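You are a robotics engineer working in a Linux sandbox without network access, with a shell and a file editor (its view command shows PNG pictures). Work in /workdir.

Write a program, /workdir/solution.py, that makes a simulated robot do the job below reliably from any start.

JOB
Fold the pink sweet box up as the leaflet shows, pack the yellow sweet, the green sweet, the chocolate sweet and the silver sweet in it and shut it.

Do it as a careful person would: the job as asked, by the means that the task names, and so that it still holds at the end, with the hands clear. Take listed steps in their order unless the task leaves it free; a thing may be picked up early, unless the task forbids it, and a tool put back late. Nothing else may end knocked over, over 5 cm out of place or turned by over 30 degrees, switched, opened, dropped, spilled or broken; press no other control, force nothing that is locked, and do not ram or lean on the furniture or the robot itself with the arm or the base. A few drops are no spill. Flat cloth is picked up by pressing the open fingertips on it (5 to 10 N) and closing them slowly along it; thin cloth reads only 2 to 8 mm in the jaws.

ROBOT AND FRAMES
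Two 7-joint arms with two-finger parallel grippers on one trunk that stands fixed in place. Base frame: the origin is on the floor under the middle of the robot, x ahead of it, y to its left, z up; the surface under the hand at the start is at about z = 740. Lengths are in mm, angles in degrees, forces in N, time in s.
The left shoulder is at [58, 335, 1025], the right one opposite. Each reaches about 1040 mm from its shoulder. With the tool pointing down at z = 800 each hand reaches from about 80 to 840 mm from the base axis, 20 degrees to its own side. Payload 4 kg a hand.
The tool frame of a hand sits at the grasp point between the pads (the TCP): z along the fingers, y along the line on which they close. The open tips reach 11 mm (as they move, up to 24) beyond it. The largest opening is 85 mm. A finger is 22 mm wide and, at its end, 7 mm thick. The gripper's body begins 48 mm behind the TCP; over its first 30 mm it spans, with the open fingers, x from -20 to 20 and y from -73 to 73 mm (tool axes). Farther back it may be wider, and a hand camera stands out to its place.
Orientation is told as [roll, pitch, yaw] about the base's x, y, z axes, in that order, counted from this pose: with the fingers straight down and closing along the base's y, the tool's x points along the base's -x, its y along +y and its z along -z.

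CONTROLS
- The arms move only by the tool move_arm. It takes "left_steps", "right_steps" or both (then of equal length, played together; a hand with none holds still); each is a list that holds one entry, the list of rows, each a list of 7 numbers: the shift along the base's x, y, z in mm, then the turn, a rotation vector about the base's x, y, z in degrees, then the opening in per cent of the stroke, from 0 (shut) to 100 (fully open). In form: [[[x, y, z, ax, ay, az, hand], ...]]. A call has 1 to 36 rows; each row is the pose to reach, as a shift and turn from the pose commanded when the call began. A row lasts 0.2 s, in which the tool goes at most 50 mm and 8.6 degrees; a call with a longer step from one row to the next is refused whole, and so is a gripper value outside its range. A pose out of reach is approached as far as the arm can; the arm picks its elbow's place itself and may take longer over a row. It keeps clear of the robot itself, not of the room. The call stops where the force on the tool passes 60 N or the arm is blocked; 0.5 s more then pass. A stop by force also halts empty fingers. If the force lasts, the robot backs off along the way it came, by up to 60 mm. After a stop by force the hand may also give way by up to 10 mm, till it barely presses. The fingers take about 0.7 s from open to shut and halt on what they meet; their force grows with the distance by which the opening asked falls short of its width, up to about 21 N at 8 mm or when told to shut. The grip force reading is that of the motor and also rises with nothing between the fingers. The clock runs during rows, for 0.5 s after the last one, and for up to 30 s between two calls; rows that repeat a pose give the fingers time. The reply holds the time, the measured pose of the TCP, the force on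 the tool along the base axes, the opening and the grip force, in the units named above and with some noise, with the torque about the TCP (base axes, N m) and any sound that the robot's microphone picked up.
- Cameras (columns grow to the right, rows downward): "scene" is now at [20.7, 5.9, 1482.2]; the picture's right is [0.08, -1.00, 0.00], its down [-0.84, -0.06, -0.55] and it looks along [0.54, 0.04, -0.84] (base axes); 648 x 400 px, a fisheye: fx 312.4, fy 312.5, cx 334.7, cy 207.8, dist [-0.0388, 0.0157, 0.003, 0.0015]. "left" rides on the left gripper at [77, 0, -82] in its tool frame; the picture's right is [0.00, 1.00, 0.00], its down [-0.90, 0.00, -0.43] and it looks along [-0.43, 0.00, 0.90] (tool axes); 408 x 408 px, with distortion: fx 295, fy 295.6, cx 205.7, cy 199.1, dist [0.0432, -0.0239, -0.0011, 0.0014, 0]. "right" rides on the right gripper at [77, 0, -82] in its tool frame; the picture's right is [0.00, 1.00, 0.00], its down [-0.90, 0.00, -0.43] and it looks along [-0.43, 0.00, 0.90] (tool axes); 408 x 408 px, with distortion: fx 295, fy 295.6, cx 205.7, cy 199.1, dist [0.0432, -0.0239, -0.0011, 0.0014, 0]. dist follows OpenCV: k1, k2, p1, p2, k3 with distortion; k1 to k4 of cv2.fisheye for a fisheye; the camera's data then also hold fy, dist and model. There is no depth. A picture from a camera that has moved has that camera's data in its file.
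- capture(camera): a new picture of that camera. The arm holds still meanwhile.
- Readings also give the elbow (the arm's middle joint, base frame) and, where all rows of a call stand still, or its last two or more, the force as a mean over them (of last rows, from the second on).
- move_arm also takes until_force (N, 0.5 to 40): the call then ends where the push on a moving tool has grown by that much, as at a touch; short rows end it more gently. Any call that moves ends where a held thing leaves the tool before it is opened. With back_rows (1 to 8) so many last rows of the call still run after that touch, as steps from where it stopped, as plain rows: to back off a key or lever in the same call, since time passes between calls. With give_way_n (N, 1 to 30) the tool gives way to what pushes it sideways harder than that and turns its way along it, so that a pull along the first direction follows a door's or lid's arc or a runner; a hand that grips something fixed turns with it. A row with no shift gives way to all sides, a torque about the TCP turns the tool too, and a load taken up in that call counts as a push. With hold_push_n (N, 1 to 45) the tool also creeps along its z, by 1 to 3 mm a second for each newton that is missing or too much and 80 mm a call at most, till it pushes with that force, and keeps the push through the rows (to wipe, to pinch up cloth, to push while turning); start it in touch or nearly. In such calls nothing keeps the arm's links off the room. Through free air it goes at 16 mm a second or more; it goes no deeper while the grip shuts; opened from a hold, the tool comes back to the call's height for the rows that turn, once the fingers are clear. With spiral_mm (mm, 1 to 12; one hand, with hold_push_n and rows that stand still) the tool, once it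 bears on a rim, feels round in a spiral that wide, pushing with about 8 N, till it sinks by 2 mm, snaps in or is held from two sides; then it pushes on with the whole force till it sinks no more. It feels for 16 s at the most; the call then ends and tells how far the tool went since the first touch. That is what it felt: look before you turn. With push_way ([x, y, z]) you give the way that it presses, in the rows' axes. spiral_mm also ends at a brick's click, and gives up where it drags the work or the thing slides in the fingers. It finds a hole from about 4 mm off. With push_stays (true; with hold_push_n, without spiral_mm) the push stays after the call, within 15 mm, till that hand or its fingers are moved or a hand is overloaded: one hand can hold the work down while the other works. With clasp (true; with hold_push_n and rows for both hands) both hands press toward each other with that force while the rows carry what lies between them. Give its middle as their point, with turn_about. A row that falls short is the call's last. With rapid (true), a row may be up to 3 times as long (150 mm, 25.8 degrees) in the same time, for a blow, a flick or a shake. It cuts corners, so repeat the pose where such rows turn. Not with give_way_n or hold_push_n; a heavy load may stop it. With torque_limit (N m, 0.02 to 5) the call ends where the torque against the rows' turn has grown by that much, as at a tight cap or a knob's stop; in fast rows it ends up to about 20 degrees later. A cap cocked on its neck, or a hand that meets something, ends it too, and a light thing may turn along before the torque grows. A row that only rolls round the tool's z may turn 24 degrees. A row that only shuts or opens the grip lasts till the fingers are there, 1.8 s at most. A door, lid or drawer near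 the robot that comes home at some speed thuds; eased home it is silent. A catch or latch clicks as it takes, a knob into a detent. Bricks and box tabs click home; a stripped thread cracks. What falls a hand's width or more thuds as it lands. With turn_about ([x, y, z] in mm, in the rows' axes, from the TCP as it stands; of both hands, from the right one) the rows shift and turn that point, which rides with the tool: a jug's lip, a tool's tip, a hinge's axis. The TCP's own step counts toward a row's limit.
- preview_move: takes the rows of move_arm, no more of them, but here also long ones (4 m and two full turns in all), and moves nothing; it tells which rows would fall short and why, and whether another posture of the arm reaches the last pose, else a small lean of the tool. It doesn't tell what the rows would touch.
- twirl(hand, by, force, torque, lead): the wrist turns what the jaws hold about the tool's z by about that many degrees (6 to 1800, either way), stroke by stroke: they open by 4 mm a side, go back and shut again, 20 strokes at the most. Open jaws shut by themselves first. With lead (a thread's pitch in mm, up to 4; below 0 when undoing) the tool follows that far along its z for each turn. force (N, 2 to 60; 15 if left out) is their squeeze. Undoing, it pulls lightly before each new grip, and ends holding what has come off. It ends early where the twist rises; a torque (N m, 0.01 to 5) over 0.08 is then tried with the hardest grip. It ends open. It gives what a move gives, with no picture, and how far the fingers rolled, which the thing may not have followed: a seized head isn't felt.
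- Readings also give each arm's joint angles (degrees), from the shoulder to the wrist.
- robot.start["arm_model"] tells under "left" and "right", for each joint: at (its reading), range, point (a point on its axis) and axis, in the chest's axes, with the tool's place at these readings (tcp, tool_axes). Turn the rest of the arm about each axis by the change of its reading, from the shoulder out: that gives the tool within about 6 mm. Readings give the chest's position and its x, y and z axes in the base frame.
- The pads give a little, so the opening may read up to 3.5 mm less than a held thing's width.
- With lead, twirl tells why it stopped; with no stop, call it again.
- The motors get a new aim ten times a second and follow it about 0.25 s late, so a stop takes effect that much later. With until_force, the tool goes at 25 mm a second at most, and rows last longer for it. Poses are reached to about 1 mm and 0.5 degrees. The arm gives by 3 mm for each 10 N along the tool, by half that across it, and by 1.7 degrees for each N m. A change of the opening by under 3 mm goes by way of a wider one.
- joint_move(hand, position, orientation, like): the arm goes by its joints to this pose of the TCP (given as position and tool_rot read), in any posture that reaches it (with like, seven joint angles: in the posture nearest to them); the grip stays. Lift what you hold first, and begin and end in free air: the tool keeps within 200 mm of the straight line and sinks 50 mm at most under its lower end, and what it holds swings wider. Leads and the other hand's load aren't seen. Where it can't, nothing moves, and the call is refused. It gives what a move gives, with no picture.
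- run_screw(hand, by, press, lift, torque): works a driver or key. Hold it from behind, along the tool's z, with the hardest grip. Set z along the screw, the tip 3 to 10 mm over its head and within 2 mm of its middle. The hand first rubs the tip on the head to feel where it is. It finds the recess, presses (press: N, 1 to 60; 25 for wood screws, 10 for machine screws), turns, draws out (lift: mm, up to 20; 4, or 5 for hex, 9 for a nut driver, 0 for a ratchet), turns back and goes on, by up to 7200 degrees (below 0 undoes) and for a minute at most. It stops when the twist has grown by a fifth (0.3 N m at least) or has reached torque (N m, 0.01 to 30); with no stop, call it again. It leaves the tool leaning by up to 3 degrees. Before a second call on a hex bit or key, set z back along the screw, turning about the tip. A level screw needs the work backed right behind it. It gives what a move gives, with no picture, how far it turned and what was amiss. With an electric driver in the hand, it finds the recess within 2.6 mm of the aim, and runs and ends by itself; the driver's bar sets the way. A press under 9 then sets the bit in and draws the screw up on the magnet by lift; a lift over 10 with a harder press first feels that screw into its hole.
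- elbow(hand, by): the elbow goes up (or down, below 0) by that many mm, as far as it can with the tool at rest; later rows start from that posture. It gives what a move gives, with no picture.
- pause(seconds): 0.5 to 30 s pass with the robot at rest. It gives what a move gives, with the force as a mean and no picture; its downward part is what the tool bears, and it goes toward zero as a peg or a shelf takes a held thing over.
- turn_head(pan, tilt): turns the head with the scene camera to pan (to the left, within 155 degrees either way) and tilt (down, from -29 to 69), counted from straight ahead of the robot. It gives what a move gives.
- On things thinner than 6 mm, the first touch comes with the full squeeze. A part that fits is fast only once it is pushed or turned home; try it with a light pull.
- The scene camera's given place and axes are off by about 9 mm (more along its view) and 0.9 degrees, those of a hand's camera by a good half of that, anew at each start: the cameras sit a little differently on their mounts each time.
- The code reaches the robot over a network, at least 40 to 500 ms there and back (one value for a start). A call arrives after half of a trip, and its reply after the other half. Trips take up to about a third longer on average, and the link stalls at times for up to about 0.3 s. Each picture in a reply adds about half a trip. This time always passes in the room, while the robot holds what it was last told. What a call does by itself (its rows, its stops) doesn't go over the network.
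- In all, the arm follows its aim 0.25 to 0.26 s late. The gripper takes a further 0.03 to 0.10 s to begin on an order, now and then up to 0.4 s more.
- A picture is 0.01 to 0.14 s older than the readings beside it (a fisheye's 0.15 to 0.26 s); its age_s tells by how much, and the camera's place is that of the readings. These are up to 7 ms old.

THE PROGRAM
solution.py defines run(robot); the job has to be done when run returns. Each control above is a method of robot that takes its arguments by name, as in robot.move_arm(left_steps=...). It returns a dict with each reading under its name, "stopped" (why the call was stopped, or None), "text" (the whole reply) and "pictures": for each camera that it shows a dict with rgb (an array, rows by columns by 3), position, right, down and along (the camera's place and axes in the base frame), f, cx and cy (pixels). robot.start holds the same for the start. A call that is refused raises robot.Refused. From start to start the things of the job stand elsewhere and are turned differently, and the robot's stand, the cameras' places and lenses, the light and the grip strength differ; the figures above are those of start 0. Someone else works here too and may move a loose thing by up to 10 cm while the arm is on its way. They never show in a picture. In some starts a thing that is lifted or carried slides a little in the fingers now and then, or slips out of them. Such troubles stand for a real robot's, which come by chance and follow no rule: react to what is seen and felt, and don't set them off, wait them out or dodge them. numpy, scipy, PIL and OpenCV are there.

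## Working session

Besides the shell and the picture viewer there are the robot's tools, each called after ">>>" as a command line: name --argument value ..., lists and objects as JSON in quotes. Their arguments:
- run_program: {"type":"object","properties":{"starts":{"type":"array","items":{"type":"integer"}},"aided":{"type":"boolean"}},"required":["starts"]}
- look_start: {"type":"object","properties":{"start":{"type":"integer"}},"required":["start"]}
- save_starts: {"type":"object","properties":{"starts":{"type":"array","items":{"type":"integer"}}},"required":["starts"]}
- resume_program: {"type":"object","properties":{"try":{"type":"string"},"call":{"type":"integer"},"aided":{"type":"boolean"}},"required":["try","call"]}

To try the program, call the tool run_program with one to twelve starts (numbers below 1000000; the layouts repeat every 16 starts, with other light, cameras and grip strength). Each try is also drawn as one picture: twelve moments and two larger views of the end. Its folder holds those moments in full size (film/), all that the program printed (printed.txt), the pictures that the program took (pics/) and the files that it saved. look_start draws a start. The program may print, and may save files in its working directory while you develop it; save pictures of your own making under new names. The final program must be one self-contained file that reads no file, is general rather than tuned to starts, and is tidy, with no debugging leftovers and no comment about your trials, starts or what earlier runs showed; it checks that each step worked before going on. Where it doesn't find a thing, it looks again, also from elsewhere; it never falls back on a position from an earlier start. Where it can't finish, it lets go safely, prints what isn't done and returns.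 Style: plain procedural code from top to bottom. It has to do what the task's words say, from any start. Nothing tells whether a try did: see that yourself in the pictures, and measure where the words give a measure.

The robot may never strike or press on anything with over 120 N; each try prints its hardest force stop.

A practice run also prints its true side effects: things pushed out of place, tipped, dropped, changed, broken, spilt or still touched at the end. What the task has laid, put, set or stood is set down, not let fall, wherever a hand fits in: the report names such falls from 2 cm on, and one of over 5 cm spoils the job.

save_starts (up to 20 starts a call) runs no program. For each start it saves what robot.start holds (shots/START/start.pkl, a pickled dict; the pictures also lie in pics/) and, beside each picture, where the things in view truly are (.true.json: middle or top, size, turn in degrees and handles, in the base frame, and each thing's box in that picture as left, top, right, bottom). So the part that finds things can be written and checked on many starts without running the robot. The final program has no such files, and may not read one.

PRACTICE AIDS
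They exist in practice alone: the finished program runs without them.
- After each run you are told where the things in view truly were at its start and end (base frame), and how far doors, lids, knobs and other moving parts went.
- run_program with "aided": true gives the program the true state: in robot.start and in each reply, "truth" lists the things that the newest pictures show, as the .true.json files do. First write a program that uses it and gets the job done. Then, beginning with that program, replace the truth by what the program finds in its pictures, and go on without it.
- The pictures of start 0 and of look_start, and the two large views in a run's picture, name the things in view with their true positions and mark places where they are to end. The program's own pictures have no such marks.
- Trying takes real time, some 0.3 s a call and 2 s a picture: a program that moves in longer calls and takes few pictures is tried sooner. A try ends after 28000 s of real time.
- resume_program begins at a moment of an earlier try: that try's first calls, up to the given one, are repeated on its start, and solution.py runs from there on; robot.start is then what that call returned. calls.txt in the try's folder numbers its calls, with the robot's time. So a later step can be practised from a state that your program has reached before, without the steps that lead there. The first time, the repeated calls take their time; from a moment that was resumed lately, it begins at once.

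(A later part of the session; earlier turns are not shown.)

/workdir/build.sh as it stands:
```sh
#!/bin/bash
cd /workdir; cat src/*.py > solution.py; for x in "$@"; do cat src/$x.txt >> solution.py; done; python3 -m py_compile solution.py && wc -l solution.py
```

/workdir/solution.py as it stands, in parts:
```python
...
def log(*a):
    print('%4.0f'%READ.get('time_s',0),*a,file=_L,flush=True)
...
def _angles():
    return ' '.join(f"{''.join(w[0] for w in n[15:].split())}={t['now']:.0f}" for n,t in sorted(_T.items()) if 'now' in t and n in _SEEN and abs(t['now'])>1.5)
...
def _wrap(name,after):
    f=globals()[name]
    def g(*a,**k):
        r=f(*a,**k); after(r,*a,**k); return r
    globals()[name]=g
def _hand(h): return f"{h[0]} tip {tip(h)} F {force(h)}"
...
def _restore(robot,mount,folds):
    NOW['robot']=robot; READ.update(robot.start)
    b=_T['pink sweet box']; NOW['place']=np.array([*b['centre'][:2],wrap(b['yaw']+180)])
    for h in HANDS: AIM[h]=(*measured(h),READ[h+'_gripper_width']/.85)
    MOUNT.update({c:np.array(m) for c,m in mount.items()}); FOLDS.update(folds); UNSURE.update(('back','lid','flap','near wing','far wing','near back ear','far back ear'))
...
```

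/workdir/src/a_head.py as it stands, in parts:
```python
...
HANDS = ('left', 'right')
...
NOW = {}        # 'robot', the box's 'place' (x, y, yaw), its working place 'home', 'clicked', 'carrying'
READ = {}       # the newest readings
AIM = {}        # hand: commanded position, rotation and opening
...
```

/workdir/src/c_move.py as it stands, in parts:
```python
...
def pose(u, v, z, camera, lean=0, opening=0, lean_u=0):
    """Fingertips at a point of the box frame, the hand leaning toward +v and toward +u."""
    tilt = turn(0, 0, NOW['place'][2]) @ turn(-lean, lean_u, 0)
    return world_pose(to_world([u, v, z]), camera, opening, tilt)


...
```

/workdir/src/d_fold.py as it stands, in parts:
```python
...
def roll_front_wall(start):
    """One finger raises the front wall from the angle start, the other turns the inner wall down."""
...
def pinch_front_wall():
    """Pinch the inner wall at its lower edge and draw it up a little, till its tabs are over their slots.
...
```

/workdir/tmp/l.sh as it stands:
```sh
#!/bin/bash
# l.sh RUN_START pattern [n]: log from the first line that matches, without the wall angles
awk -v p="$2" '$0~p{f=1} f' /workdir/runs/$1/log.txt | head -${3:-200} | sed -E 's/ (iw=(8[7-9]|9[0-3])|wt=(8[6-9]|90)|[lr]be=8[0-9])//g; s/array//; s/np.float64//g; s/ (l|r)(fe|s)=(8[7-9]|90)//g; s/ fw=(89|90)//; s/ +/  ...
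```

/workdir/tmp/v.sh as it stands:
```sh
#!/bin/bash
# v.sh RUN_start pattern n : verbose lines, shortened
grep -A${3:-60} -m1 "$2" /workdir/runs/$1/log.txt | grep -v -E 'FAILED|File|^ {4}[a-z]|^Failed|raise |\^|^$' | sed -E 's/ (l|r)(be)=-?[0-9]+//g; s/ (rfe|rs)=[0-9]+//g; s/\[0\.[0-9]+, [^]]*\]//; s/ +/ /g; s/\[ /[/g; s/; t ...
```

>>> run_program --starts '[22,24,25,26,27,28]' --aided true

```text
start 22: the program ran to its end; ended at 648 s after 340 calls; force stops 0; side effects: none; picture: runs/082_start22/film.png
truly, at the start (base frame, mm): pink sweet box middle [507.0, -192.0, 741.0], turned -179.0 degrees; yellow sweet middle [381.0, 327.0, 753.0], turned -46.0 degrees; pink sweet box inside top [507.0, -194.0, 743.0], turned -179.0 degrees; green sweet middle [433.0, 274.0, 753.0], turned -46.0 degrees; chocolate sweet middle [434.0, 379.0, 753.0], turned -46.0 degrees; silver sweet middle [486.0, 326.0, 752.0], turned -46.0 degrees; pink sweet box right front ear middle [389.0, -91.0, 741.0], turned to -0.0 degrees (shut 90.0, open 0.0); pink sweet box inner wall middle [505.0, -33.0, 741.0], turned to -0.0 degrees (shut 90.0, open 0.0); pink sweet box wall top middle [505.0, -61.0, 741.0], turned to -0.0 degrees (shut 90.0, open 0.0); pink sweet box front wall middle [506.0, -90.0, 741.0], turned to -0.0 degrees (shut 90.0, open 0.0); pink sweet box right side middle [390.0, -194.0, 741.0], turned to 0.0 degrees (shut 90.0, open 0.0); sweets tray middle [433.0, 327.0, 746.0], turned -46.0 degrees; pink sweet box left front ear middle [623.0, -88.0, 741.0], turned to -0.0 degrees (shut 90.0, open 0.0); pink sweet box right back ear middle [391.0, -296.0, 741.0], turned to 0.0 degrees (shut 90.0, open 0.0); pink sweet box left side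 middle [624.0, -191.0, 741.0], turned to 0.0 degrees (shut 90.0, open 0.0); pink sweet box back wall middle [508.0, -295.0, 741.0], turned to -0.0 degrees (shut 90.0, open 0.0)
truly, at the end (base frame, mm): pink sweet box middle [455.0, -136.0, 741.0], turned -180.0 degrees; pink sweet box wall top middle [455.0, -62.0, 792.0], turned to 91.7 degrees (shut 90.0, open 0.0); pink sweet box front wall middle [455.0, -59.0, 767.0], turned to 89.5 degrees (shut 90.0, open 0.0); pink sweet box inner wall middle [455.0, -66.0, 767.0], turned to 88.7 degrees (shut 90.0, open 0.0); pink sweet box lid flap middle [455.0, -70.0, 767.0], turned to 84.2 degrees (shut 90.0, open 0.0); pink sweet box lid middle [455.0, -143.0, 790.0], turned to 94.2 degrees (shut 90.0, open 0.0); pink sweet box right lid wing middle [368.0, -141.0, 771.0], turned to 89.8 degrees (shut 90.0, open 0.0); pink sweet box left lid wing middle [541.0, -140.0, 771.0], turned to 93.6 degrees (shut 90.0, open 0.0); pink sweet box right side middle [364.0, -136.0, 767.0], turned to 89.6 degrees (shut 90.0, open 0.0); pink sweet box left side middle [547.0, -136.0, 767.0], turned to 89.6 degrees (shut 90.0, open 0.0); pink sweet box back wall middle [455.0, -214.0, 767.0], turned to 87.6 degrees (shut 90.0, open 0.0); sweet box leaflet middle [796.0, -154.0, 873.0], turned -102.0 degrees; sweets tray middle [433.0, 327.0, 746.0], turned -46.0 degrees; yellow baby t-shirt middle [413.0, -828.0, 771.0]; folded yellow baby t-shirt middle [620.0, -805.0, 770.0], turned -89.0 degrees; folded yellow baby t-shirt middle [628.0, -802.0, 750.0], turned -91.0 degrees
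truly, parts that move: pink sweet box right front ear turns from 90 (shut) to 0 (open) degrees: -0 at the start, -78.9 to 146.9 on the way, 89.6 at the end; pink sweet box inner wall turns from 90 (shut) to 0 (open) degrees: -0 at the start, -0 to 108.6 on the way, 88.7 at the end; pink sweet box wall top turns from 90 (shut) to 0 (open) degrees: -0 at the start, -0 to 135.8 on the way, 91.7 at the end; pink sweet box front wall turns from 90 (shut) to 0 (open) degrees: -0 at the start, -0 to 90.5 on the way, 89.5 at the end; pink sweet box right side turns from 90 (shut) to 0 (open) degrees: 0 at the start, 0 to 161.5 on the way, 89.6 at the end; pink sweet box left front ear turns from 90 (shut) to 0 (open) degrees: -0 at the start, -78.8 to 150.5 on the way, 89.6 at the end; pink sweet box right back ear turns from 90 (shut) to 0 (open) degrees: 0 at the start, -78.8 to 156.8 on the way, 89.5 at the end; pink sweet box left side turns from 90 (shut) to 0 (open) degrees: 0 at the start, 0 to 161.5 on the way, 89.6 at the end
The box is folded, packed and shut.

start 24: the program ran to its end; ended at 764 s after 353 calls; force stops 0; side effects: none; picture: runs/082_start24/film.png
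truly, at the start (base frame, mm): pink sweet box middle [397.0, 12.0, 741.0], turned -163.0 degrees; yellow sweet middle [576.0, 314.0, 753.0], turned 146.0 degrees; pink sweet box inside top [398.0, 10.0, 743.0], turned -163.0 degrees; green sweet middle [514.0, 355.0, 753.0], turned 146.0 degrees; chocolate sweet middle [535.0, 253.0, 753.0], turned 146.0 degrees; silver sweet middle [473.0, 294.0, 752.0], turned 146.0 degrees; pink sweet box back wall middle [427.0, -86.0, 741.0], turned to -0.0 degrees (shut 90.0, open 0.0); pink sweet box right side middle [285.0, -23.0, 741.0], turned to 0.0 degrees (shut 90.0, open 0.0); pink sweet box right back ear middle [315.0, -120.0, 741.0], turned to 0.0 degrees (shut 90.0, open 0.0); pink sweet box front wall middle [367.0, 109.0, 741.0], turned to -0.0 degrees (shut 90.0, open 0.0); pink sweet box left side middle [509.0, 46.0, 741.0], turned to 0.0 degrees (shut 90.0, open 0.0); pink sweet box lid middle [456.0, -179.0, 741.0], turned to 0.0 degrees (shut 90.0, open 0.0); sweets tray middle [525.0, 304.0, 746.0], turned 146.0 degrees; pink sweet box right front ear middle [255.0, 75.0, 741.0], turned to -0.0 degrees (shut 90.0, open 0.0); pink sweet box left back ear middle [539.0, -51.0, 741.0], turned to 0.0 degrees (shut 90.0, open 0.0); pink sweet box right lid wing middle [355.0, -213.0, 741.0], turned to 0.0 degrees (shut 90.0, open 0.0)
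truly, at the end (base frame, mm): pink sweet box middle [401.0, -166.0, 741.0], turned -180.0 degrees; pink sweet box wall top middle [401.0, -93.0, 792.0], turned to 91.9 degrees (shut 90.0, open 0.0); pink sweet box front wall middle [400.0, -90.0, 767.0], turned to 89.4 degrees (shut 90.0, open 0.0); pink sweet box inner wall middle [401.0, -97.0, 767.0], turned to 87.4 degrees (shut 90.0, open 0.0); pink sweet box lid flap middle [401.0, -101.0, 766.0], turned to 85.3 degrees (shut 90.0, open 0.0); pink sweet box lid middle [401.0, -173.0, 790.0], turned to 94.3 degrees (shut 90.0, open 0.0); pink sweet box left lid wing middle [486.0, -171.0, 770.0], turned to 94.3 degrees (shut 90.0, open 0.0); pink sweet box right lid wing middle [314.0, -171.0, 770.0], turned to 89.3 degrees (shut 90.0, open 0.0); pink sweet box right side middle [309.0, -167.0, 767.0], turned to 89.6 degrees (shut 90.0, open 0.0); pink sweet box left side middle [493.0, -166.0, 767.0], turned to 89.6 degrees (shut 90.0, open 0.0); pink sweet box back wall middle [401.0, -244.0, 767.0], turned to 87.7 degrees (shut 90.0, open 0.0); sweet box leaflet middle [723.0, -78.0, 873.0], turned -94.0 degrees; yellow baby t-shirt middle [362.0, -778.0, 771.0]; folded yellow baby t-shirt middle [570.0, -755.0, 770.0], turned -89.0 degrees; folded yellow baby t-shirt middle [578.0, -752.0, 750.0], turned -91.0 degrees; sweets tray middle [525.0, 304.0, 746.0], turned 146.0 degrees
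truly, parts that move: pink sweet box back wall turns from 90 (shut) to 0 (open) degrees: -0 at the start, -0.2 to 90.5 on the way, 87.7 at the end; pink sweet box right side turns from 90 (shut) to 0 (open) degrees: 0 at the start, 0 to 161.3 on the way, 89.6 at the end; pink sweet box right back ear turns from 90 (shut) to 0 (open) degrees: 0 at the start, -78.8 to 155.4 on the way, 89.5 at the end; pink sweet box front wall turns from 90 (shut) to 0 (open) degrees: -0 at the start, -0 to 90.5 on the way, 89.4 at the end; pink sweet box left side turns from 90 (shut) to 0 (open) degrees: 0 at the start, 0 to 161.5 on the way, 89.6 at the end; pink sweet box lid turns from 90 (shut) to 0 (open) degrees: 0 at the start, -0.3 to 94.4 on the way, 94.3 at the end; pink sweet box right front ear turns from 90 (shut) to 0 (open) degrees: -0 at the start, -78.9 to 148.6 on the way, 90.8 at the end; pink sweet box left back ear turns from 90 (shut) to 0 (open) degrees: 0 at the start, -78.8 to 154 on the way, 89.4 at the end
The box is folded, packed and shut.

start 25: the program ran to its end; ended at 486 s after 262 calls; force stops 0; side effects: none; picture: runs/082_start25/film.png
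truly, at the start (base frame, mm): pink sweet box middle [350.0, -192.0, 741.0], turned -174.0 degrees; yellow sweet middle [457.0, 71.0, 753.0], turned 27.0 degrees; pink sweet box inside top [350.0, -194.0, 743.0], turned -174.0 degrees; green sweet middle [523.0, 105.0, 753.0], turned 27.0 degrees; chocolate sweet middle [423.0, 137.0, 753.0], turned 27.0 degrees; silver sweet middle [489.0, 171.0, 752.0], turned 27.0 degrees; pink sweet box left side middle [466.0, -180.0, 741.0], turned to 0.0 degrees (shut 90.0, open 0.0); pink sweet box left back ear middle [477.0, -282.0, 741.0], turned to 0.0 degrees (shut 90.0, open 0.0); pink sweet box left front ear middle [456.0, -78.0, 741.0], turned to -0.0 degrees (shut 90.0, open 0.0); sweet box leaflet middle [740.0, -198.0, 873.0], turned -83.0 degrees; pink sweet box back wall middle [361.0, -294.0, 741.0], turned to -0.0 degrees (shut 90.0, open 0.0); pink sweet box left lid wing middle [477.0, -383.0, 741.0], turned to 0.0 degrees (shut 90.0, open 0.0); pink sweet box front wall middle [339.0, -91.0, 741.0], turned to -0.0 degrees (shut 90.0, open 0.0); sweets tray middle [473.0, 121.0, 746.0], turned 27.0 degrees; pink sweet box wall top middle [336.0, -62.0, 741.0], turned to -0.0 degrees (shut 90.0, open 0.0); pink sweet box lid middle [371.0, -391.0, 741.0], turned to 0.0 degrees (shut 90.0, open 0.0)
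truly, at the end (base frame, mm): pink sweet box middle [360.0, -217.0, 741.0], turned 179.0 degrees; yellow sweet middle [392.0, -252.0, 752.0], turned 56.0 degrees; pink sweet box inside top [360.0, -219.0, 743.0], turned 179.0 degrees; green sweet middle [523.0, 105.0, 753.0], turned 27.0 degrees; chocolate sweet middle [423.0, 137.0, 753.0], turned 27.0 degrees; silver sweet middle [489.0, 171.0, 752.0], turned 27.0 degrees; pink sweet box lid flap middle [355.0, -472.0, 848.0], turned to 52.4 degrees (shut 90.0, open 0.0); pink sweet box lid middle [357.0, -404.0, 796.0], turned to -0.2 degrees (shut 90.0, open 0.0); pink sweet box right lid wing middle [270.0, -396.0, 815.0], turned to 89.4 degrees (shut 90.0, open 0.0); pink sweet box left lid wing middle [443.0, -399.0, 815.0], turned to 93.5 degrees (shut 90.0, open 0.0); sweets tray middle [473.0, 121.0, 746.0], turned 27.0 degrees; yellow baby t-shirt middle [312.0, -878.0, 771.0]; folded yellow baby t-shirt middle [520.0, -855.0, 770.0], turned -89.0 degrees; folded yellow baby t-shirt middle [528.0, -852.0, 750.0], turned -91.0 degrees; pink sweet box back wall middle [358.0, -317.0, 753.0], turned to 26.5 degrees (shut 90.0, open 0.0); pink sweet box right back ear middle [295.0, -293.0, 768.0], turned to 82.1 degrees (shut 90.0, open 0.0)
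truly, parts that move: pink sweet box left side turns from 90 (shut) to 0 (open) degrees: 0 at the start, 0 to 161.5 on the way, 88.8 at the end; pink sweet box left back ear turns from 90 (shut) to 0 (open) degrees: 0 at the start, -78.9 to 151.6 on the way, 82.1 at the end; pink sweet box left front ear turns from 90 (shut) to 0 (open) degrees: -0 at the start, -78.9 to 151.4 on the way, 89.6 at the end; pink sweet box back wall turns from 90 (shut) to 0 (open) degrees: -0 at the start, -0.2 to 74.2 on the way, 26.5 at the end; pink sweet box left lid wing turns from 90 (shut) to 0 (open) degrees: 0 at the start, 0 to 172 on the way, 93.5 at the end; pink sweet box front wall turns from 90 (shut) to 0 (open) degrees: -0 at the start, -0 to 90.5 on the way, 89.5 at the end; pink sweet box wall top turns from 90 (shut) to 0 (open) degrees: -0 at the start, -0 to 134.9 on the way, 83.7 at the end; pink sweet box lid turns from 90 (shut) to 0 (open) degrees: 0 at the start, -0.3 to 2.5 on the way, -0.2 at the end
Stopped, as the yellow sweet was not found. Not done: packing the sweets, shutting the lid.

start 26: the program ran to its end; ended at 664 s after 341 calls; force stops 0; side effects: none; picture: runs/082_start26/film.png
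truly, at the start (base frame, mm): pink sweet box middle [476.0, -85.0, 741.0], turned 169.0 degrees; yellow sweet middle [444.0, 365.0, 753.0], turned -71.0 degrees; pink sweet box inside top [476.0, -86.0, 743.0], turned 169.0 degrees; green sweet middle [468.0, 295.0, 753.0], turned -71.0 degrees; chocolate sweet middle [514.0, 389.0, 753.0], turned -71.0 degrees; silver sweet middle [538.0, 319.0, 752.0], turned -71.0 degrees; pink sweet box right front ear middle [381.0, 39.0, 741.0], turned to -0.0 degrees (shut 90.0, open 0.0); pink sweet box right side middle [361.0, -62.0, 741.0], turned to 0.0 degrees (shut 90.0, open 0.0); pink sweet box front wall middle [496.0, 16.0, 741.0], turned to -0.0 degrees (shut 90.0, open 0.0); pink sweet box wall top middle [502.0, 44.0, 741.0], turned to -0.0 degrees (shut 90.0, open 0.0); pink sweet box inner wall middle [507.0, 72.0, 741.0], turned to -0.0 degrees (shut 90.0, open 0.0); pink sweet box right back ear middle [341.0, -162.0, 741.0], turned to 0.0 degrees (shut 90.0, open 0.0); sweets tray middle [491.0, 342.0, 746.0], turned -71.0 degrees; pink sweet box back wall middle [456.0, -185.0, 741.0], turned to -0.0 degrees (shut 90.0, open 0.0); pink sweet box left front ear middle [611.0, -7.0, 741.0], turned to -0.0 degrees (shut 90.0, open 0.0); pink sweet box left side middle [591.0, -108.0, 741.0], turned to 0.0 degrees (shut 90.0, open 0.0)
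truly, at the end (base frame, mm): pink sweet box wall top middle [457.0, -61.0, 793.0], turned to 87.9 degrees (shut 90.0, open 0.0); pink sweet box front wall middle [457.0, -58.0, 767.0], turned to 89.4 degrees (shut 90.0, open 0.0); pink sweet box inner wall middle [457.0, -65.0, 768.0], turned to 91.4 degrees (shut 90.0, open 0.0); pink sweet box lid flap middle [457.0, -69.0, 766.0], turned to 85.0 degrees (shut 90.0, open 0.0); pink sweet box lid middle [456.0, -142.0, 790.0], turned to 94.7 degrees (shut 90.0, open 0.0); pink sweet box left lid wing middle [542.0, -140.0, 770.0], turned to 93.0 degrees (shut 90.0, open 0.0); pink sweet box left side middle [548.0, -136.0, 767.0], turned to 89.7 degrees (shut 90.0, open 0.0); pink sweet box right side middle [364.0, -133.0, 767.0], turned to 89.7 degrees (shut 90.0, open 0.0); pink sweet box back wall middle [455.0, -212.0, 767.0], turned to 87.7 degrees (shut 90.0, open 0.0); sweets tray middle [491.0, 342.0, 746.0], turned -71.0 degrees; yellow baby t-shirt middle [412.0, -828.0, 771.0]; sweet box leaflet middle [856.0, -135.0, 873.0], turned -91.0 degrees; folded yellow baby t-shirt middle [620.0, -805.0, 770.0], turned -89.0 degrees; folded yellow baby t-shirt middle [628.0, -802.0, 750.0], turned -91.0 degrees
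truly, parts that move: pink sweet box right front ear turns from 90 (shut) to 0 (open) degrees: -0 at the start, -78.8 to 147.4 on the way, 89.6 at the end; pink sweet box right side turns from 90 (shut) to 0 (open) degrees: 0 at the start, 0 to 161.4 on the way, 89.7 at the end; pink sweet box front wall turns from 90 (shut) to 0 (open) degrees: -0 at the start, -0 to 90.5 on the way, 89.4 at the end; pink sweet box wall top turns from 90 (shut) to 0 (open) degrees: -0 at the start, -0 to 134 on the way, 87.9 at the end; pink sweet box inner wall turns from 90 (shut) to 0 (open) degrees: -0 at the start, -0 to 109.5 on the way, 91.4 at the end; pink sweet box right back ear turns from 90 (shut) to 0 (open) degrees: 0 at the start, -78.8 to 153.2 on the way, 89.6 at the end; pink sweet box back wall turns from 90 (shut) to 0 (open) degrees: -0 at the start, -0.2 to 90.5 on the way, 87.7 at the end; pink sweet box left front ear turns from 90 (shut) to 0 (open) degrees: -0 at the start, -78.8 to 148.7 on the way, 89.6 at the end
The box is folded, packed and shut.

start 27: the program ran to its end; ended at 251 s after 113 calls; force stops 1, the hardest at 60 N; side effects: none; picture: runs/082_start27/film.png
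truly, at the start (base frame, mm): pink sweet box middle [444.0, -150.0, 741.0], turned 167.0 degrees; yellow sweet middle [307.0, 188.0, 753.0], turned 15.0 degrees; pink sweet box inside top [443.0, -152.0, 743.0], turned 167.0 degrees; green sweet middle [379.0, 207.0, 753.0], turned 15.0 degrees; chocolate sweet middle [288.0, 259.0, 753.0], turned 15.0 degrees; silver sweet middle [359.0, 279.0, 752.0], turned 15.0 degrees; sweets tray middle [333.0, 233.0, 746.0], turned 15.0 degrees; pink sweet box front wall middle [467.0, -50.0, 741.0], turned to -0.0 degrees (shut 90.0, open 0.0); pink sweet box wall top middle [473.0, -22.0, 741.0], turned to -0.0 degrees (shut 90.0, open 0.0); pink sweet box right side middle [329.0, -124.0, 741.0], turned to 0.0 degrees (shut 90.0, open 0.0); pink sweet box left side middle [558.0, -176.0, 741.0], turned to 0.0 degrees (shut 90.0, open 0.0); pink sweet box inner wall middle [479.0, 6.0, 741.0], turned to -0.0 degrees (shut 90.0, open 0.0); pink sweet box right front ear middle [353.0, -24.0, 741.0], turned to -0.0 degrees (shut 90.0, open 0.0); pink sweet box back wall middle [421.0, -250.0, 741.0], turned to -0.0 degrees (shut 90.0, open 0.0); pink sweet box left front ear middle [581.0, -76.0, 741.0], turned to -0.0 degrees (shut 90.0, open 0.0); pink sweet box right back ear middle [307.0, -223.0, 741.0], turned to 0.0 degrees (shut 90.0, open 0.0)
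truly, at the end (base frame, mm): pink sweet box middle [368.0, -141.0, 741.0], turned 180.0 degrees; yellow sweet middle [307.0, 188.0, 753.0], turned 15.0 degrees; pink sweet box inside top [368.0, -142.0, 743.0], turned 180.0 degrees; green sweet middle [379.0, 207.0, 753.0], turned 15.0 degrees; chocolate sweet middle [288.0, 259.0, 753.0], turned 15.0 degrees; silver sweet middle [359.0, 279.0, 752.0], turned 15.0 degrees; pink sweet box inner wall middle [369.0, -61.0, 793.0], turned to 49.7 degrees (shut 90.0, open 0.0); pink sweet box wall top middle [369.0, -34.0, 785.0], turned to 66.7 degrees (shut 90.0, open 0.0); pink sweet box back wall middle [368.0, -243.0, 742.0], turned to 0.5 degrees (shut 90.0, open 0.0); pink sweet box front wall middle [369.0, -48.0, 762.0], turned to 52.1 degrees (shut 90.0, open 0.0); pink sweet box left front ear middle [432.0, -66.0, 768.0], turned to 86.0 degrees (shut 90.0, open 0.0); pink sweet box right front ear middle [306.0, -65.0, 768.0], turned to 86.0 degrees (shut 90.0, open 0.0); pink sweet box left back ear middle [478.0, -237.0, 766.0], turned to -38.8 degrees (shut 90.0, open 0.0); pink sweet box right back ear middle [257.0, -235.0, 766.0], turned to -38.6 degrees (shut 90.0, open 0.0); pink sweet box lid middle [367.0, -340.0, 742.0], turned to -0.6 degrees (shut 90.0, open 0.0); pink sweet box left side middle [461.0, -141.0, 767.0], turned to 88.2 degrees (shut 90.0, open 0.0)
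truly, parts that move: pink sweet box front wall turns from 90 (shut) to 0 (open) degrees: -0 at the start, -0 to 90.5 on the way, 52.1 at the end; pink sweet box wall top turns from 90 (shut) to 0 (open) degrees: -0 at the start, -0 to 134.9 on the way, 66.7 at the end; pink sweet box right side turns from 90 (shut) to 0 (open) degrees: 0 at the start, 0 to 161.4 on the way, 90.7 at the end; pink sweet box left side turns from 90 (shut) to 0 (open) degrees: 0 at the start, 0 to 161.5 on the way, 88.2 at the end; pink sweet box inner wall turns from 90 (shut) to 0 (open) degrees: -0 at the start, -0 to 92.5 on the way, 49.7 at the end; pink sweet box right front ear turns from 90 (shut) to 0 (open) degrees: -0 at the start, -78.8 to 150.1 on the way, 86 at the end; pink sweet box back wall turns from 90 (shut) to 0 (open) degrees: -0 at the start, -0 to 2.5 on the way, 0.5 at the end; pink sweet box left front ear turns from 90 (shut) to 0 (open) degrees: -0 at the start, -78.9 to 147.5 on the way, 86 at the end
Stopped, as a move was stopped (stopped in row 2 (right hand): the force on the tool passed its limit at 60 N (the readings are from after the stop); the commanded pose is now the measured one). Not done: folding it up, packing the sweets, shutting the lid.

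start 28: the program ran to its end; ended at 665 s after 343 calls; force stops 0; side effects: none; picture: runs/082_start28/film.png
truly, at the start (base frame, mm): pink sweet box middle [471.0, -122.0, 741.0], turned -177.0 degrees; yellow sweet middle [637.0, 181.0, 753.0], turned 153.0 degrees; pink sweet box inside top [471.0, -124.0, 743.0], turned -177.0 degrees; green sweet middle [571.0, 215.0, 753.0], turned 153.0 degrees; chocolate sweet middle [603.0, 115.0, 753.0], turned 153.0 degrees; silver sweet middle [537.0, 149.0, 752.0], turned 153.0 degrees; sweets tray middle [587.0, 165.0, 746.0], turned 153.0 degrees; pink sweet box inner wall middle [463.0, 37.0, 741.0], turned to -0.0 degrees (shut 90.0, open 0.0); pink sweet box right side middle [354.0, -128.0, 741.0], turned to 0.0 degrees (shut 90.0, open 0.0); pink sweet box back wall middle [475.0, -224.0, 741.0], turned to -0.0 degrees (shut 90.0, open 0.0); pink sweet box front wall middle [466.0, -20.0, 741.0], turned to -0.0 degrees (shut 90.0, open 0.0); pink sweet box right back ear middle [359.0, -229.0, 741.0], turned to 0.0 degrees (shut 90.0, open 0.0); pink sweet box wall top middle [465.0, 9.0, 741.0], turned to -0.0 degrees (shut 90.0, open 0.0); pink sweet box right front ear middle [349.0, -25.0, 741.0], turned to -0.0 degrees (shut 90.0, open 0.0); pink sweet box left side middle [588.0, -117.0, 741.0], turned to 0.0 degrees (shut 90.0, open 0.0); pink sweet box left back ear middle [592.0, -218.0, 741.0], turned to 0.0 degrees (shut 90.0, open 0.0)
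truly, at the end (base frame, mm): pink sweet box middle [457.0, -133.0, 741.0], turned 179.0 degrees; pink sweet box wall top middle [458.0, -60.0, 792.0], turned to 92.4 degrees (shut 90.0, open 0.0); pink sweet box front wall middle [458.0, -56.0, 767.0], turned to 89.5 degrees (shut 90.0, open 0.0); pink sweet box inner wall middle [458.0, -63.0, 767.0], turned to 87.6 degrees (shut 90.0, open 0.0); pink sweet box lid flap middle [458.0, -68.0, 766.0], turned to 84.5 degrees (shut 90.0, open 0.0); pink sweet box lid middle [457.0, -140.0, 790.0], turned to 94.4 degrees (shut 90.0, open 0.0); pink sweet box right lid wing middle [370.0, -136.0, 770.0], turned to 89.8 degrees (shut 90.0, open 0.0); pink sweet box left lid wing middle [543.0, -139.0, 770.0], turned to 93.5 degrees (shut 90.0, open 0.0); pink sweet box right side middle [365.0, -132.0, 767.0], turned to 89.6 degrees (shut 90.0, open 0.0); pink sweet box left side middle [549.0, -135.0, 767.0], turned to 89.6 degrees (shut 90.0, open 0.0); pink sweet box back wall middle [456.0, -211.0, 767.0], turned to 87.7 degrees (shut 90.0, open 0.0); sweets tray middle [587.0, 165.0, 746.0], turned 153.0 degrees; sweet box leaflet middle [825.0, -216.0, 873.0], turned -76.0 degrees
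truly, parts that move: pink sweet box inner wall turns from 90 (shut) to 0 (open) degrees: -0 at the start, -0 to 107.6 on the way, 87.6 at the end; pink sweet box right side turns from 90 (shut) to 0 (open) degrees: 0 at the start, 0 to 161.5 on the way, 89.6 at the end; pink sweet box back wall turns from 90 (shut) to 0 (open) degrees: -0 at the start, -0.2 to 90.5 on the way, 87.7 at the end; pink sweet box front wall turns from 90 (shut) to 0 (open) degrees: -0 at the start, -0 to 90.5 on the way, 89.5 at the end; pink sweet box right back ear turns from 90 (shut) to 0 (open) degrees: 0 at the start, -78.8 to 154.8 on the way, 89.5 at the end; pink sweet box wall top turns from 90 (shut) to 0 (open) degrees: -0 at the start, -0 to 137 on the way, 92.4 at the end; pink sweet box right front ear turns from 90 (shut) to 0 (open) degrees: -0 at the start, -78.9 to 148.3 on the way, 89.6 at the end; pink sweet box left side turns from 90 (shut) to 0 (open) degrees: 0 at the start, 0 to 161.5 on the way, 89.6 at the end
The box is folded, packed and shut.
```

```bash
cd /workdir; tmp/l.sh 082_start25 "raise_back" 40 170; echo; tmp/l.sh 082_start27 "fold_sides" 40 190; sed -n '96,113p' runs/082_start27/calls.txt; ls runs/082_start25/pics/*.png | tail -16 | xargs -n1 basename | tr '\n' ' '
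```

```text
 392 == raise_back_wall call 203 j7 {'left': 122.4, 'right': 145.8, 'el': 142.1} bw=26 iw=95 llw=94 lf=52 wt=84
 399 match 206 left yellow 400 0.69 yaw 0 err [-0.1 1.3]
 404 match 209 left yellow 130 0.82 yaw 0 err [2.9 -1.7]
 411 match 214 left yellow 60 0.83 yaw 0 err [0.9 -4.7]
 416 picked yellow True (75.0, 42, 15) w 41.8 f 34.2 l tip [92.5 287.8 69.8] F [0.2 0.9 -0.7] (([459., 71., 816.]), 28.0, 0)
 419 locate 220 ('left',) moved 0.5 err [0.3 -0.3 -0.3] mis [0.04, 0.03]
 430 match 227 left yellow 130 0.28 yaw 12 EDGE err [4.3 20.7]
 433 match 231 left yellow 130 0.71 yaw 0 err [2.2 2.8]
 448 picked yellow True (75.0, 42, 15) w 41.7 f 34.6 l tip [35.9 -27. 70.2] F [-1.2 1.1 -0.1] (([395., -248., 816.]), 43.0, 0)
 449 locate 241 ('left',) moved 0.9 err [0.4 0.3 -0.4] mis [0.04, 0.04]
 460 match 248 left yellow 130 0.00 yaw 0 err [13.4 152.3]
 464 match 252 left yellow 130 0.26 yaw 12 EDGE err [3.3 21.8]
 468 match 255 left yellow 400 0.00 yaw 0 err [6.5 598.2]
 473 match 258 left yellow 400 0.00 yaw 0 err [0.3 388.9]
 485 match 261 left yellow 400 0.00 yaw 0 err [108. 352.]
 485 FAILED "solution.py", line 1204, in g
 r=f(*a,**k); after(r,*a,**k); return r
 File "solution.py", line 1032, in pack_sweets
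 pack_sweet(name)
 ~~~~~~~~~~^^^^^^
 File "solution.py", line 1204, in g
 r=f(*a,**k); after(r,*a,**k); return r
 File "solution.py", line 1219, in pack_sweet
 def pack_sweet(n): _CUR.append(n); return _ps(n)
 ~~~^^^
 File "solution.py", line 1019, in pack_sweet
 view, spot, yaw, shape = find_sweet(name, hint)
 ~~~~~~~~~~^^^^^^^^^^^^
 File "solution.py", line 938, in find_sweet
 raise Failed('the %s sweet was not found' % name)
<run_path>.Failed: the yellow sweet was not found

 485 END bw=26 llw=94 lf=52 rlw=89 [0.4 0.3 -0.4]

 154 == fold_sides call 70 j7 {'left': 144.9, 'right': 97.8, 'el': 292.7} ls=86 rbe=-39 rfe=-39 rs=86
 154 locate 72 ('left',) moved 2.4 err [-0.1 1.2 -0.1] mis [0.02, 0.01]
 166 inspect near front ear 81 [0.016, 0.053] err [-0.6 0.6 -0.1] lbe=-39 ls=86 rbe=-39 rfe=79 rs=83
 178 inspect far front ear 81 [0.012, 0.048] err [0.4 0.7 -0.2] lbe=-39 lfe=78 ls=83 rbe=-39 rfe=79 rs=83
 186 edge (0, 127.6) off -0.4 l tip [0.8 193.9 0. ] F [1.4 10. 2.7]
 201 inspect top 79 [0.041, 0.191, 0.383, 0.438] err [0.2 -0.2 -0.3] iw=3 lbe=-39 lfe=78 ls=83 rbe=-39 rfe=79 rs=83 wt=72
 209 edge (0, 76.5) off -0.1 l tip [0.1 140.2 -0.1] F [0.8 10.3 2.4]
 215 inspect front 22 [0.028, 0.262] err [-0.2 -0.9 -0.2] fw=24 iw=3 lbe=-39 lfe=78 ls=83 rbe=-39 rfe=79 rs=83 wt=72
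 244 ! call 110 move_arm ['stopped in row 2 (right hand): the force on the tool passed its limit at 60 N (the readings are from after the stop); the commanded pose is now the measured one']
 245 FAILED line 847, in fold_front
 pinch_front_wall()
 ~~~~~~~~~~~~~~~~^^
 File "solution.py", line 826, in pinch_front_wall
 go('left', fork(77.5, low, 28, 0), 8, hold=2)
 ~~^^^^^^^^^^^^^^^^^^^^^^^^^^^^^^^^^^^^^^^^^^^
 File "solution.py", line 512, in go
 return move(step, hold, **{hand: path}, **options)
 File "solution.py", line 1204, in g
 r=f(*a,**k); after(r,*a,**k); return r
 File "solution.py", line 504, in move
 raise Failed('a move was stopped (%s)' % READ['stopped'])
<run_path>.Failed: a move was stopped (stopped in row 2 (right hand): the force on the tool passed its limit at 60 N (the readings are from after the stop); the commanded pose is now the mea

 250 END fw=52 iw=50 lbe=-39 lfe=86 rbe=-39 rfe=86 wt=67 [1.8 -0.9 -1.2]
96 213.8 s move_arm
97 215.0 s move_arm
98 215.3 s capture
99 216.0 s capture
100 221.0 s move_arm
101 225.1 s move_arm
102 231.8 s move_arm
103 234.0 s move_arm
104 235.2 s move_arm
105 236.9 s move_arm
106 238.7 s move_arm
107 240.8 s move_arm
108 242.4 s move_arm
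109 244.0 s move_arm
110 245.1 s move_arm
111 247.7 s move_arm
112 250.3 s move_arm
113 250.8 s capture
230_right.png 233_left.png 236_left.png 241_left.png 247_scene.png 248_left.png 255_left.png 259_left.png 269_scene.png 270_left.png 277_left.png 281_left.png 284_left.png 288_left.png 291_left.png 292_scene.png 
```

```bash
cd /workdir && python3 - <<'E'
import cv2,numpy as np
fs=['236_left','255_left','259_left','277_left','281_left','288_left']
im=[cv2.imread(f'runs/082_start25/pics/{f}.png') for f in fs]
cv2.imwrite('tmp/a.png',np.vstack([np.hstack(im[:3]),np.hstack(im[3:])]))
E
cat tmp/off.py | head -40
```

```text
import json,glob,pickle,time,sys,cv2,numpy as np
np.set_printoptions(suppress=True,precision=1,linewidth=200)
G={}
exec(open('/workdir/src/a_head.py').read()+open('/workdir/src/b_vision.py').read(),G)
class Fake:
    def capture(s,camera):
        c=json.load(open(s.path[:-4]+'.json')); c={k:(np.array(v,float) if isinstance(v,list) else v) for k,v in c.items()}
        c['rgb']=cv2.imread(s.path)[:,:,::-1].copy(); return {'pictures':{camera:c}}
F=G['NOW']['robot']=Fake()
def view(path):
    F.path=path; return G['look'](path[:-4].split('_')[-1])
def truth(i):
    T={}
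    for f in glob.glob(f'/workdir/shots/{i}/pics/*.true.json'):
        t=json.load(open(f)); t=t['things'] if isinstance(t,dict) else t
        for x in t: T[x['name']]=x
    return T
def draw(v,place,folds=None,scale=1):
    im=cv2.resize(v['rgb'][:,:,::-1],None,fx=scale,fy=scale,interpolation=cv2.INTER_CUBIC).copy()
    for k,p in G['box_faces'](folds or G['FOLDS'])[1::2]:
        q=(G['project'](v,G['to_world'](p,place))+.5)*scale-.5
        cv2.polylines(im,[np.clip(q*8,-1e5,1e5).astype(np.int32)],True,(255,0,0),1,cv2.LINE_AA,3)
    return im
```

View /workdir/tmp/a.png

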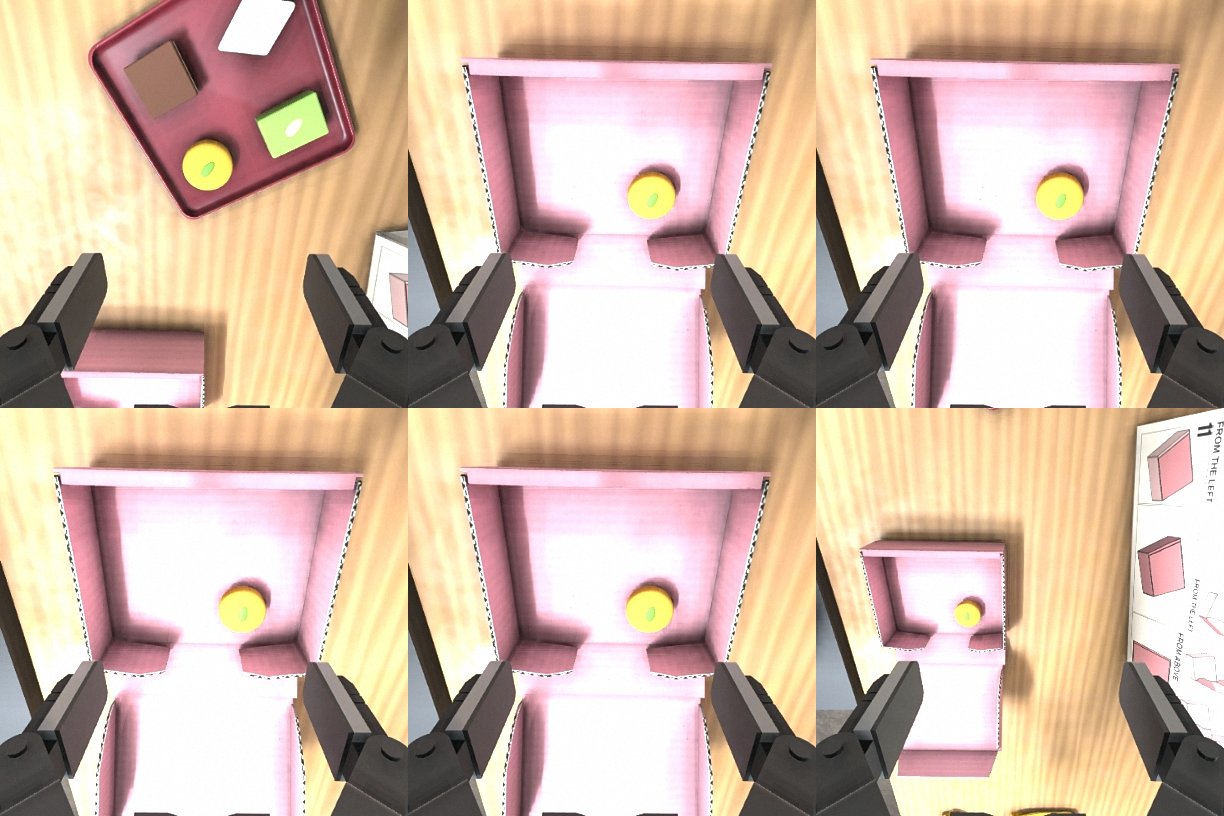

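```bash
cd /workdir && grep -o "survey.*" runs/082_start27/log.txt | cut -c1-330; cat > src/x5.txt <<'E'

def _after2(r,*a,**k): log('     .',NOW['robot'].n,' | '.join(_hand(h) for h in HANDS),'w%.1f'%READ['left_gripper_width'],_angles())
_wrap('move',_after2)
def _run(robot):
    _restore(robot,{}, {'near side':90,'far side':90})
    NOW['place']=NOW['place']+[-0.2,-0.9,-0.2]
    AIM['left']=pose(0,170,90,90)
    roll_front_wall(18); pinch_front_wall()
E
./build.sh debug x5
```

```text
survey [ 443.5 -149.8  -13. ] err [-0.5  0.2 -0. ] home [ 370. -140.    0.] {'left': [-2.4, -5.2, 8.0, 0.1, 0.2, -0.2], 'right': [-4.5, -4.0, -8.4, -0.4, -0.1, -0.0], 'scene': [-0.3, -4.2, 20.0, -0.7, 0.8, -0.1]}
1263 solution.py
```

>>> resume_program --try "082_start27" --call 97 --aided true

```text
start 27: the program ran to its end; ended at 243 s after 12 calls; force stops 0; side effects: sweet box is still touched; sweet box front is still touched; sweet box inner is still touched; picture: runs/083_start27/film.png
truly, at the start (base frame, mm): pink sweet box middle [444.0, -150.0, 741.0], turned 167.0 degrees; yellow sweet middle [307.0, 188.0, 753.0], turned 15.0 degrees; pink sweet box inside top [443.0, -152.0, 743.0], turned 167.0 degrees; green sweet middle [379.0, 207.0, 753.0], turned 15.0 degrees; chocolate sweet middle [288.0, 259.0, 753.0], turned 15.0 degrees; silver sweet middle [359.0, 279.0, 752.0], turned 15.0 degrees; sweets tray middle [333.0, 233.0, 746.0], turned 15.0 degrees; pink sweet box front wall middle [467.0, -50.0, 741.0], turned to -0.0 degrees (shut 90.0, open 0.0); pink sweet box wall top middle [473.0, -22.0, 741.0], turned to -0.0 degrees (shut 90.0, open 0.0); pink sweet box right side middle [329.0, -124.0, 741.0], turned to 0.0 degrees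 (shut 90.0, open 0.0); pink sweet box left side middle [558.0, -176.0, 741.0], turned to 0.0 degrees (shut 90.0, open 0.0); pink sweet box inner wall middle [479.0, 6.0, 741.0], turned to -0.0 degrees (shut 90.0, open 0.0); pink sweet box right front ear middle [353.0, -24.0, 741.0], turned to -0.0 degrees (shut 90.0, open 0.0); pink sweet box back wall middle [421.0, -250.0, 741.0], turned to -0.0 degrees (shut 90.0, open 0.0); pink sweet box left front ear middle [581.0, -76.0, 741.0], turned to -0.0 degrees (shut 90.0, open 0.0); pink sweet box right back ear middle [307.0, -223.0, 741.0], turned to 0.0 degrees (shut 90.0, open 0.0)
truly, at the end (base frame, mm): pink sweet box middle [369.0, -141.0, 741.0], turned 179.0 degrees; yellow sweet middle [307.0, 188.0, 753.0], turned 15.0 degrees; pink sweet box inside top [369.0, -142.0, 743.0], turned 179.0 degrees; green sweet middle [379.0, 207.0, 753.0], turned 15.0 degrees; chocolate sweet middle [288.0, 259.0, 753.0], turned 15.0 degrees; silver sweet middle [359.0, 279.0, 752.0], turned 15.0 degrees; pink sweet box inner wall middle [370.0, -70.0, 768.0], turned to 93.0 degrees (shut 90.0, open 0.0); pink sweet box front wall middle [370.0, -64.0, 767.0], turned to 89.5 degrees (shut 90.0, open 0.0); pink sweet box wall top middle [370.0, -67.0, 793.0], turned to 87.5 degrees (shut 90.0, open 0.0); pink sweet box left front ear middle [432.0, -68.0, 767.0], turned to 89.6 degrees (shut 90.0, open 0.0); pink sweet box right front ear middle [308.0, -67.0, 767.0], turned to 89.6 degrees (shut 90.0, open 0.0); pink sweet box back wall middle [368.0, -243.0, 742.0], turned to 0.6 degrees (shut 90.0, open 0.0); pink sweet box right side middle [278.0, -140.0, 767.0], turned to 90.0 degrees (shut 90.0, open 0.0); pink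 sweet box left side middle [461.0, -142.0, 767.0], turned to 90.1 degrees (shut 90.0, open 0.0); pink sweet box right back ear middle [259.0, -235.0, 767.0], turned to -38.7 degrees (shut 90.0, open 0.0); pink sweet box left back ear middle [478.0, -237.0, 767.0], turned to -39.0 degrees (shut 90.0, open 0.0)
truly, parts that move: pink sweet box front wall turns from 90 (shut) to 0 (open) degrees: -0 at the start, -0 to 90 on the way, 89.5 at the end; pink sweet box wall top turns from 90 (shut) to 0 (open) degrees: -0 at the start, -0 to 134.7 on the way, 87.5 at the end; pink sweet box right side turns from 90 (shut) to 0 (open) degrees: 0 at the start, 0 to 161.3 on the way, 90 at the end; pink sweet box left side turns from 90 (shut) to 0 (open) degrees: 0 at the start, 0 to 161.5 on the way, 90.1 at the end; pink sweet box inner wall turns from 90 (shut) to 0 (open) degrees: -0 at the start, -0 to 110.2 on the way, 93 at the end; pink sweet box right front ear turns from 90 (shut) to 0 (open) degrees: -0 at the start, -78.9 to 149.6 on the way, 89.6 at the end; pink sweet box back wall turns from 90 (shut) to 0 (open) degrees: -0 at the start, -0 to 1.5 on the way, 0.6 at the end; pink sweet box left front ear turns from 90 (shut) to 0 (open) degrees: -0 at the start, -78.9 to 146.9 on the way, 89.6 at the end
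```

>>> save_starts --starts '[24,25,26,27,28,29,30,31,32,33,34,35,36,37,38,39,40,41,42,43]'

```text
shots/24: start.pkl, pics/000_scene.true.json, pics/000_right.true.json, pics/000_left.true.json
shots/25: start.pkl, pics/000_scene.true.json, pics/000_right.true.json, pics/000_left.true.json
shots/26: start.pkl, pics/000_scene.true.json, pics/000_right.true.json, pics/000_left.true.json
shots/27: start.pkl, pics/000_scene.true.json, pics/000_right.true.json, pics/000_left.true.json
shots/28: start.pkl, pics/000_scene.true.json, pics/000_right.true.json, pics/000_left.true.json
shots/29: start.pkl, pics/000_scene.true.json, pics/000_right.true.json, pics/000_left.true.json
shots/30: start.pkl, pics/000_scene.true.json, pics/000_right.true.json, pics/000_left.true.json
shots/31: start.pkl, pics/000_scene.true.json, pics/000_right.true.json, pics/000_left.true.json
shots/32: start.pkl, pics/000_scene.true.json, pics/000_right.true.json, pics/000_left.true.json
shots/33: start.pkl, pics/000_scene.true.json, pics/000_right.true.json, pics/000_left.true.json
shots/34: start.pkl, pics/000_scene.true.json, pics/000_right.true.json, pics/000_left.true.json
shots/35: start.pkl, pics/000_scene.true.json, pics/000_right.true.json, pics/000_left.true.json
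shots/36: start.pkl, pics/000_scene.true.json, pics/000_right.true.json, pics/000_left.true.json
shots/37: start.pkl, pics/000_scene.true.json, pics/000_right.true.json, pics/000_left.true.json
shots/38: start.pkl, pics/000_scene.true.json, pics/000_right.true.json, pics/000_left.true.json
shots/39: start.pkl, pics/000_scene.true.json, pics/000_right.true.json, pics/000_left.true.json
shots/40: start.pkl, pics/000_scene.true.json, pics/000_right.true.json, pics/000_left.true.json
shots/41: start.pkl, pics/000_scene.true.json, pics/000_right.true.json, pics/000_left.true.json
shots/42: start.pkl, pics/000_scene.true.json, pics/000_right.true.json, pics/000_left.true.json
shots/43: start.pkl, pics/000_scene.true.json, pics/000_right.true.json, pics/000_left.true.json
```

```bash
cd /workdir && tmp/v.sh 083_start27 "\." 30 200
```

```text
 217 . 1 l tip [1.1 88.8 27.2] F [0.2 0.2 -0.1] | r tip [0.4 -30.3 7.7] F [0.9 -1.5 36.5] w84.7 fw=23 iw=4 lfe=77 ls=83 wt=72
 221 . 2 l tip [1.7 41.6 58.5] F [1.4 4.1 -3.2] | r tip [0.4 -30.3 7.7] F [0.3 -0.6 35.2] w85.6 fw=88 iw=4 lfe=97 ls=83 wt=65
 229 . 3 l tip [1.2 64.5 16.6] F [-0.7 4.6 6.5] | r tip [0.4 -30.4 7.7] F [-0.3 -1. 36.3] w28.4 fw=89 iw=54 lfe=90 ls=90 wt=98
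 230 . 4 l tip [1.5 64.4 12.6] F [-0.3 2.1 4.6] | r tip [0.3 -30.4 7.7] F [1.3 -1.9 35.7] w28.4 fw=90 iw=56 lfe=90 ls=90 wt=98
 231 . 5 l tip [1.6 64.3 12.4] F [-2.4 2.8 7.2] | r tip [0.3 -30.4 7.7] F [0.9 -1.6 36.3] w28.4 fw=90 iw=56 lfe=90 ls=90 wt=98
 233 . 6 l tip [1.9 67.1 11. ] F [2. -3. -0.7] | r tip [0.3 -30.4 7.7] F [-0.3 -1.4 36.5] w23.2 fw=89 iw=68 lfe=90 ls=90 wt=93
 235 . 7 l tip [1.7 68.5 11.3] F [0.5 -6. -6.8] | r tip [0.3 -30.1 7.7] F [0.7 -0.7 36. ] w21.4 fw=89 iw=78 lfe=90 ls=90 wt=86
 237 . 8 l tip [1.2 70.5 13.3] F [1.3 -4.3 -8.8] | r tip [0.1 -29.9 8.1] F [0.3 0.5 36.9] w17.0 fw=89 iw=92 lfe=90 ls=90 wt=77
 238 . 9 l tip [1.2 71.2 15. ] F [3.2 -5.5 -10.1] | r tip [-0.1 -29.8 8.3] F [0.2 0.2 36.8] w15.1 fw=89 iw=100 lfe=90 ls=90 wt=73
 240 . 10 l tip [0.7 74.5 15.9] F [3. -3.1 -12.4] | r tip [-0.3 -29.4 8.3] F [-0.1 0.9 37.4] w9.3 fw=90 iw=110 lfe=90 ls=90 wt=70
 240 ! call 11 move_arm ['heard: click, click']
 243 . 11 l tip [1.3 74.7 7.1] F [1.8 0.8 3.1] | r tip [-0.3 -29.7 7.5] F [0.5 1.2 33.4] w9.6 fw=90 iw=93 lfe=90 ls=90 wt=88
 243 END fw=90 iw=93 lfe=90 ls=90 wt=88 [0.8 -0.9 -0.2]
```

>>> save_starts --starts '[44,45,46,47,48,49,50,51,52,53,54,55,56,57,58,59,60,61,62,63]'

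```text
shots/44: start.pkl, pics/000_scene.true.json, pics/000_right.true.json, pics/000_left.true.json
shots/45: start.pkl, pics/000_scene.true.json, pics/000_right.true.json, pics/000_left.true.json
shots/46: start.pkl, pics/000_scene.true.json, pics/000_right.true.json, pics/000_left.true.json
shots/47: start.pkl, pics/000_scene.true.json, pics/000_right.true.json, pics/000_left.true.json
shots/48: start.pkl, pics/000_scene.true.json, pics/000_right.true.json, pics/000_left.true.json
shots/49: start.pkl, pics/000_scene.true.json, pics/000_right.true.json, pics/000_left.true.json
shots/50: start.pkl, pics/000_scene.true.json, pics/000_right.true.json, pics/000_left.true.json
shots/51: start.pkl, pics/000_scene.true.json, pics/000_right.true.json, pics/000_left.true.json
shots/52: start.pkl, pics/000_scene.true.json, pics/000_right.true.json, pics/000_left.true.json
shots/53: start.pkl, pics/000_scene.true.json, pics/000_right.true.json, pics/000_left.true.json
shots/54: start.pkl, pics/000_scene.true.json, pics/000_right.true.json, pics/000_left.true.json
shots/55: start.pkl, pics/000_scene.true.json, pics/000_right.true.json, pics/000_left.true.json
shots/56: start.pkl, pics/000_scene.true.json, pics/000_right.true.json, pics/000_left.true.json
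shots/57: start.pkl, pics/000_scene.true.json, pics/000_right.true.json, pics/000_left.true.json
shots/58: start.pkl, pics/000_scene.true.json, pics/000_right.true.json, pics/000_left.true.json
shots/59: start.pkl, pics/000_scene.true.json, pics/000_right.true.json, pics/000_left.true.json
shots/60: start.pkl, pics/000_scene.true.json, pics/000_right.true.json, pics/000_left.true.json
shots/61: start.pkl, pics/000_scene.true.json, pics/000_right.true.json, pics/000_left.true.json
shots/62: start.pkl, pics/000_scene.true.json, pics/000_right.true.json, pics/000_left.true.json
shots/63: start.pkl, pics/000_scene.true.json, pics/000_right.true.json, pics/000_left.true.json
```

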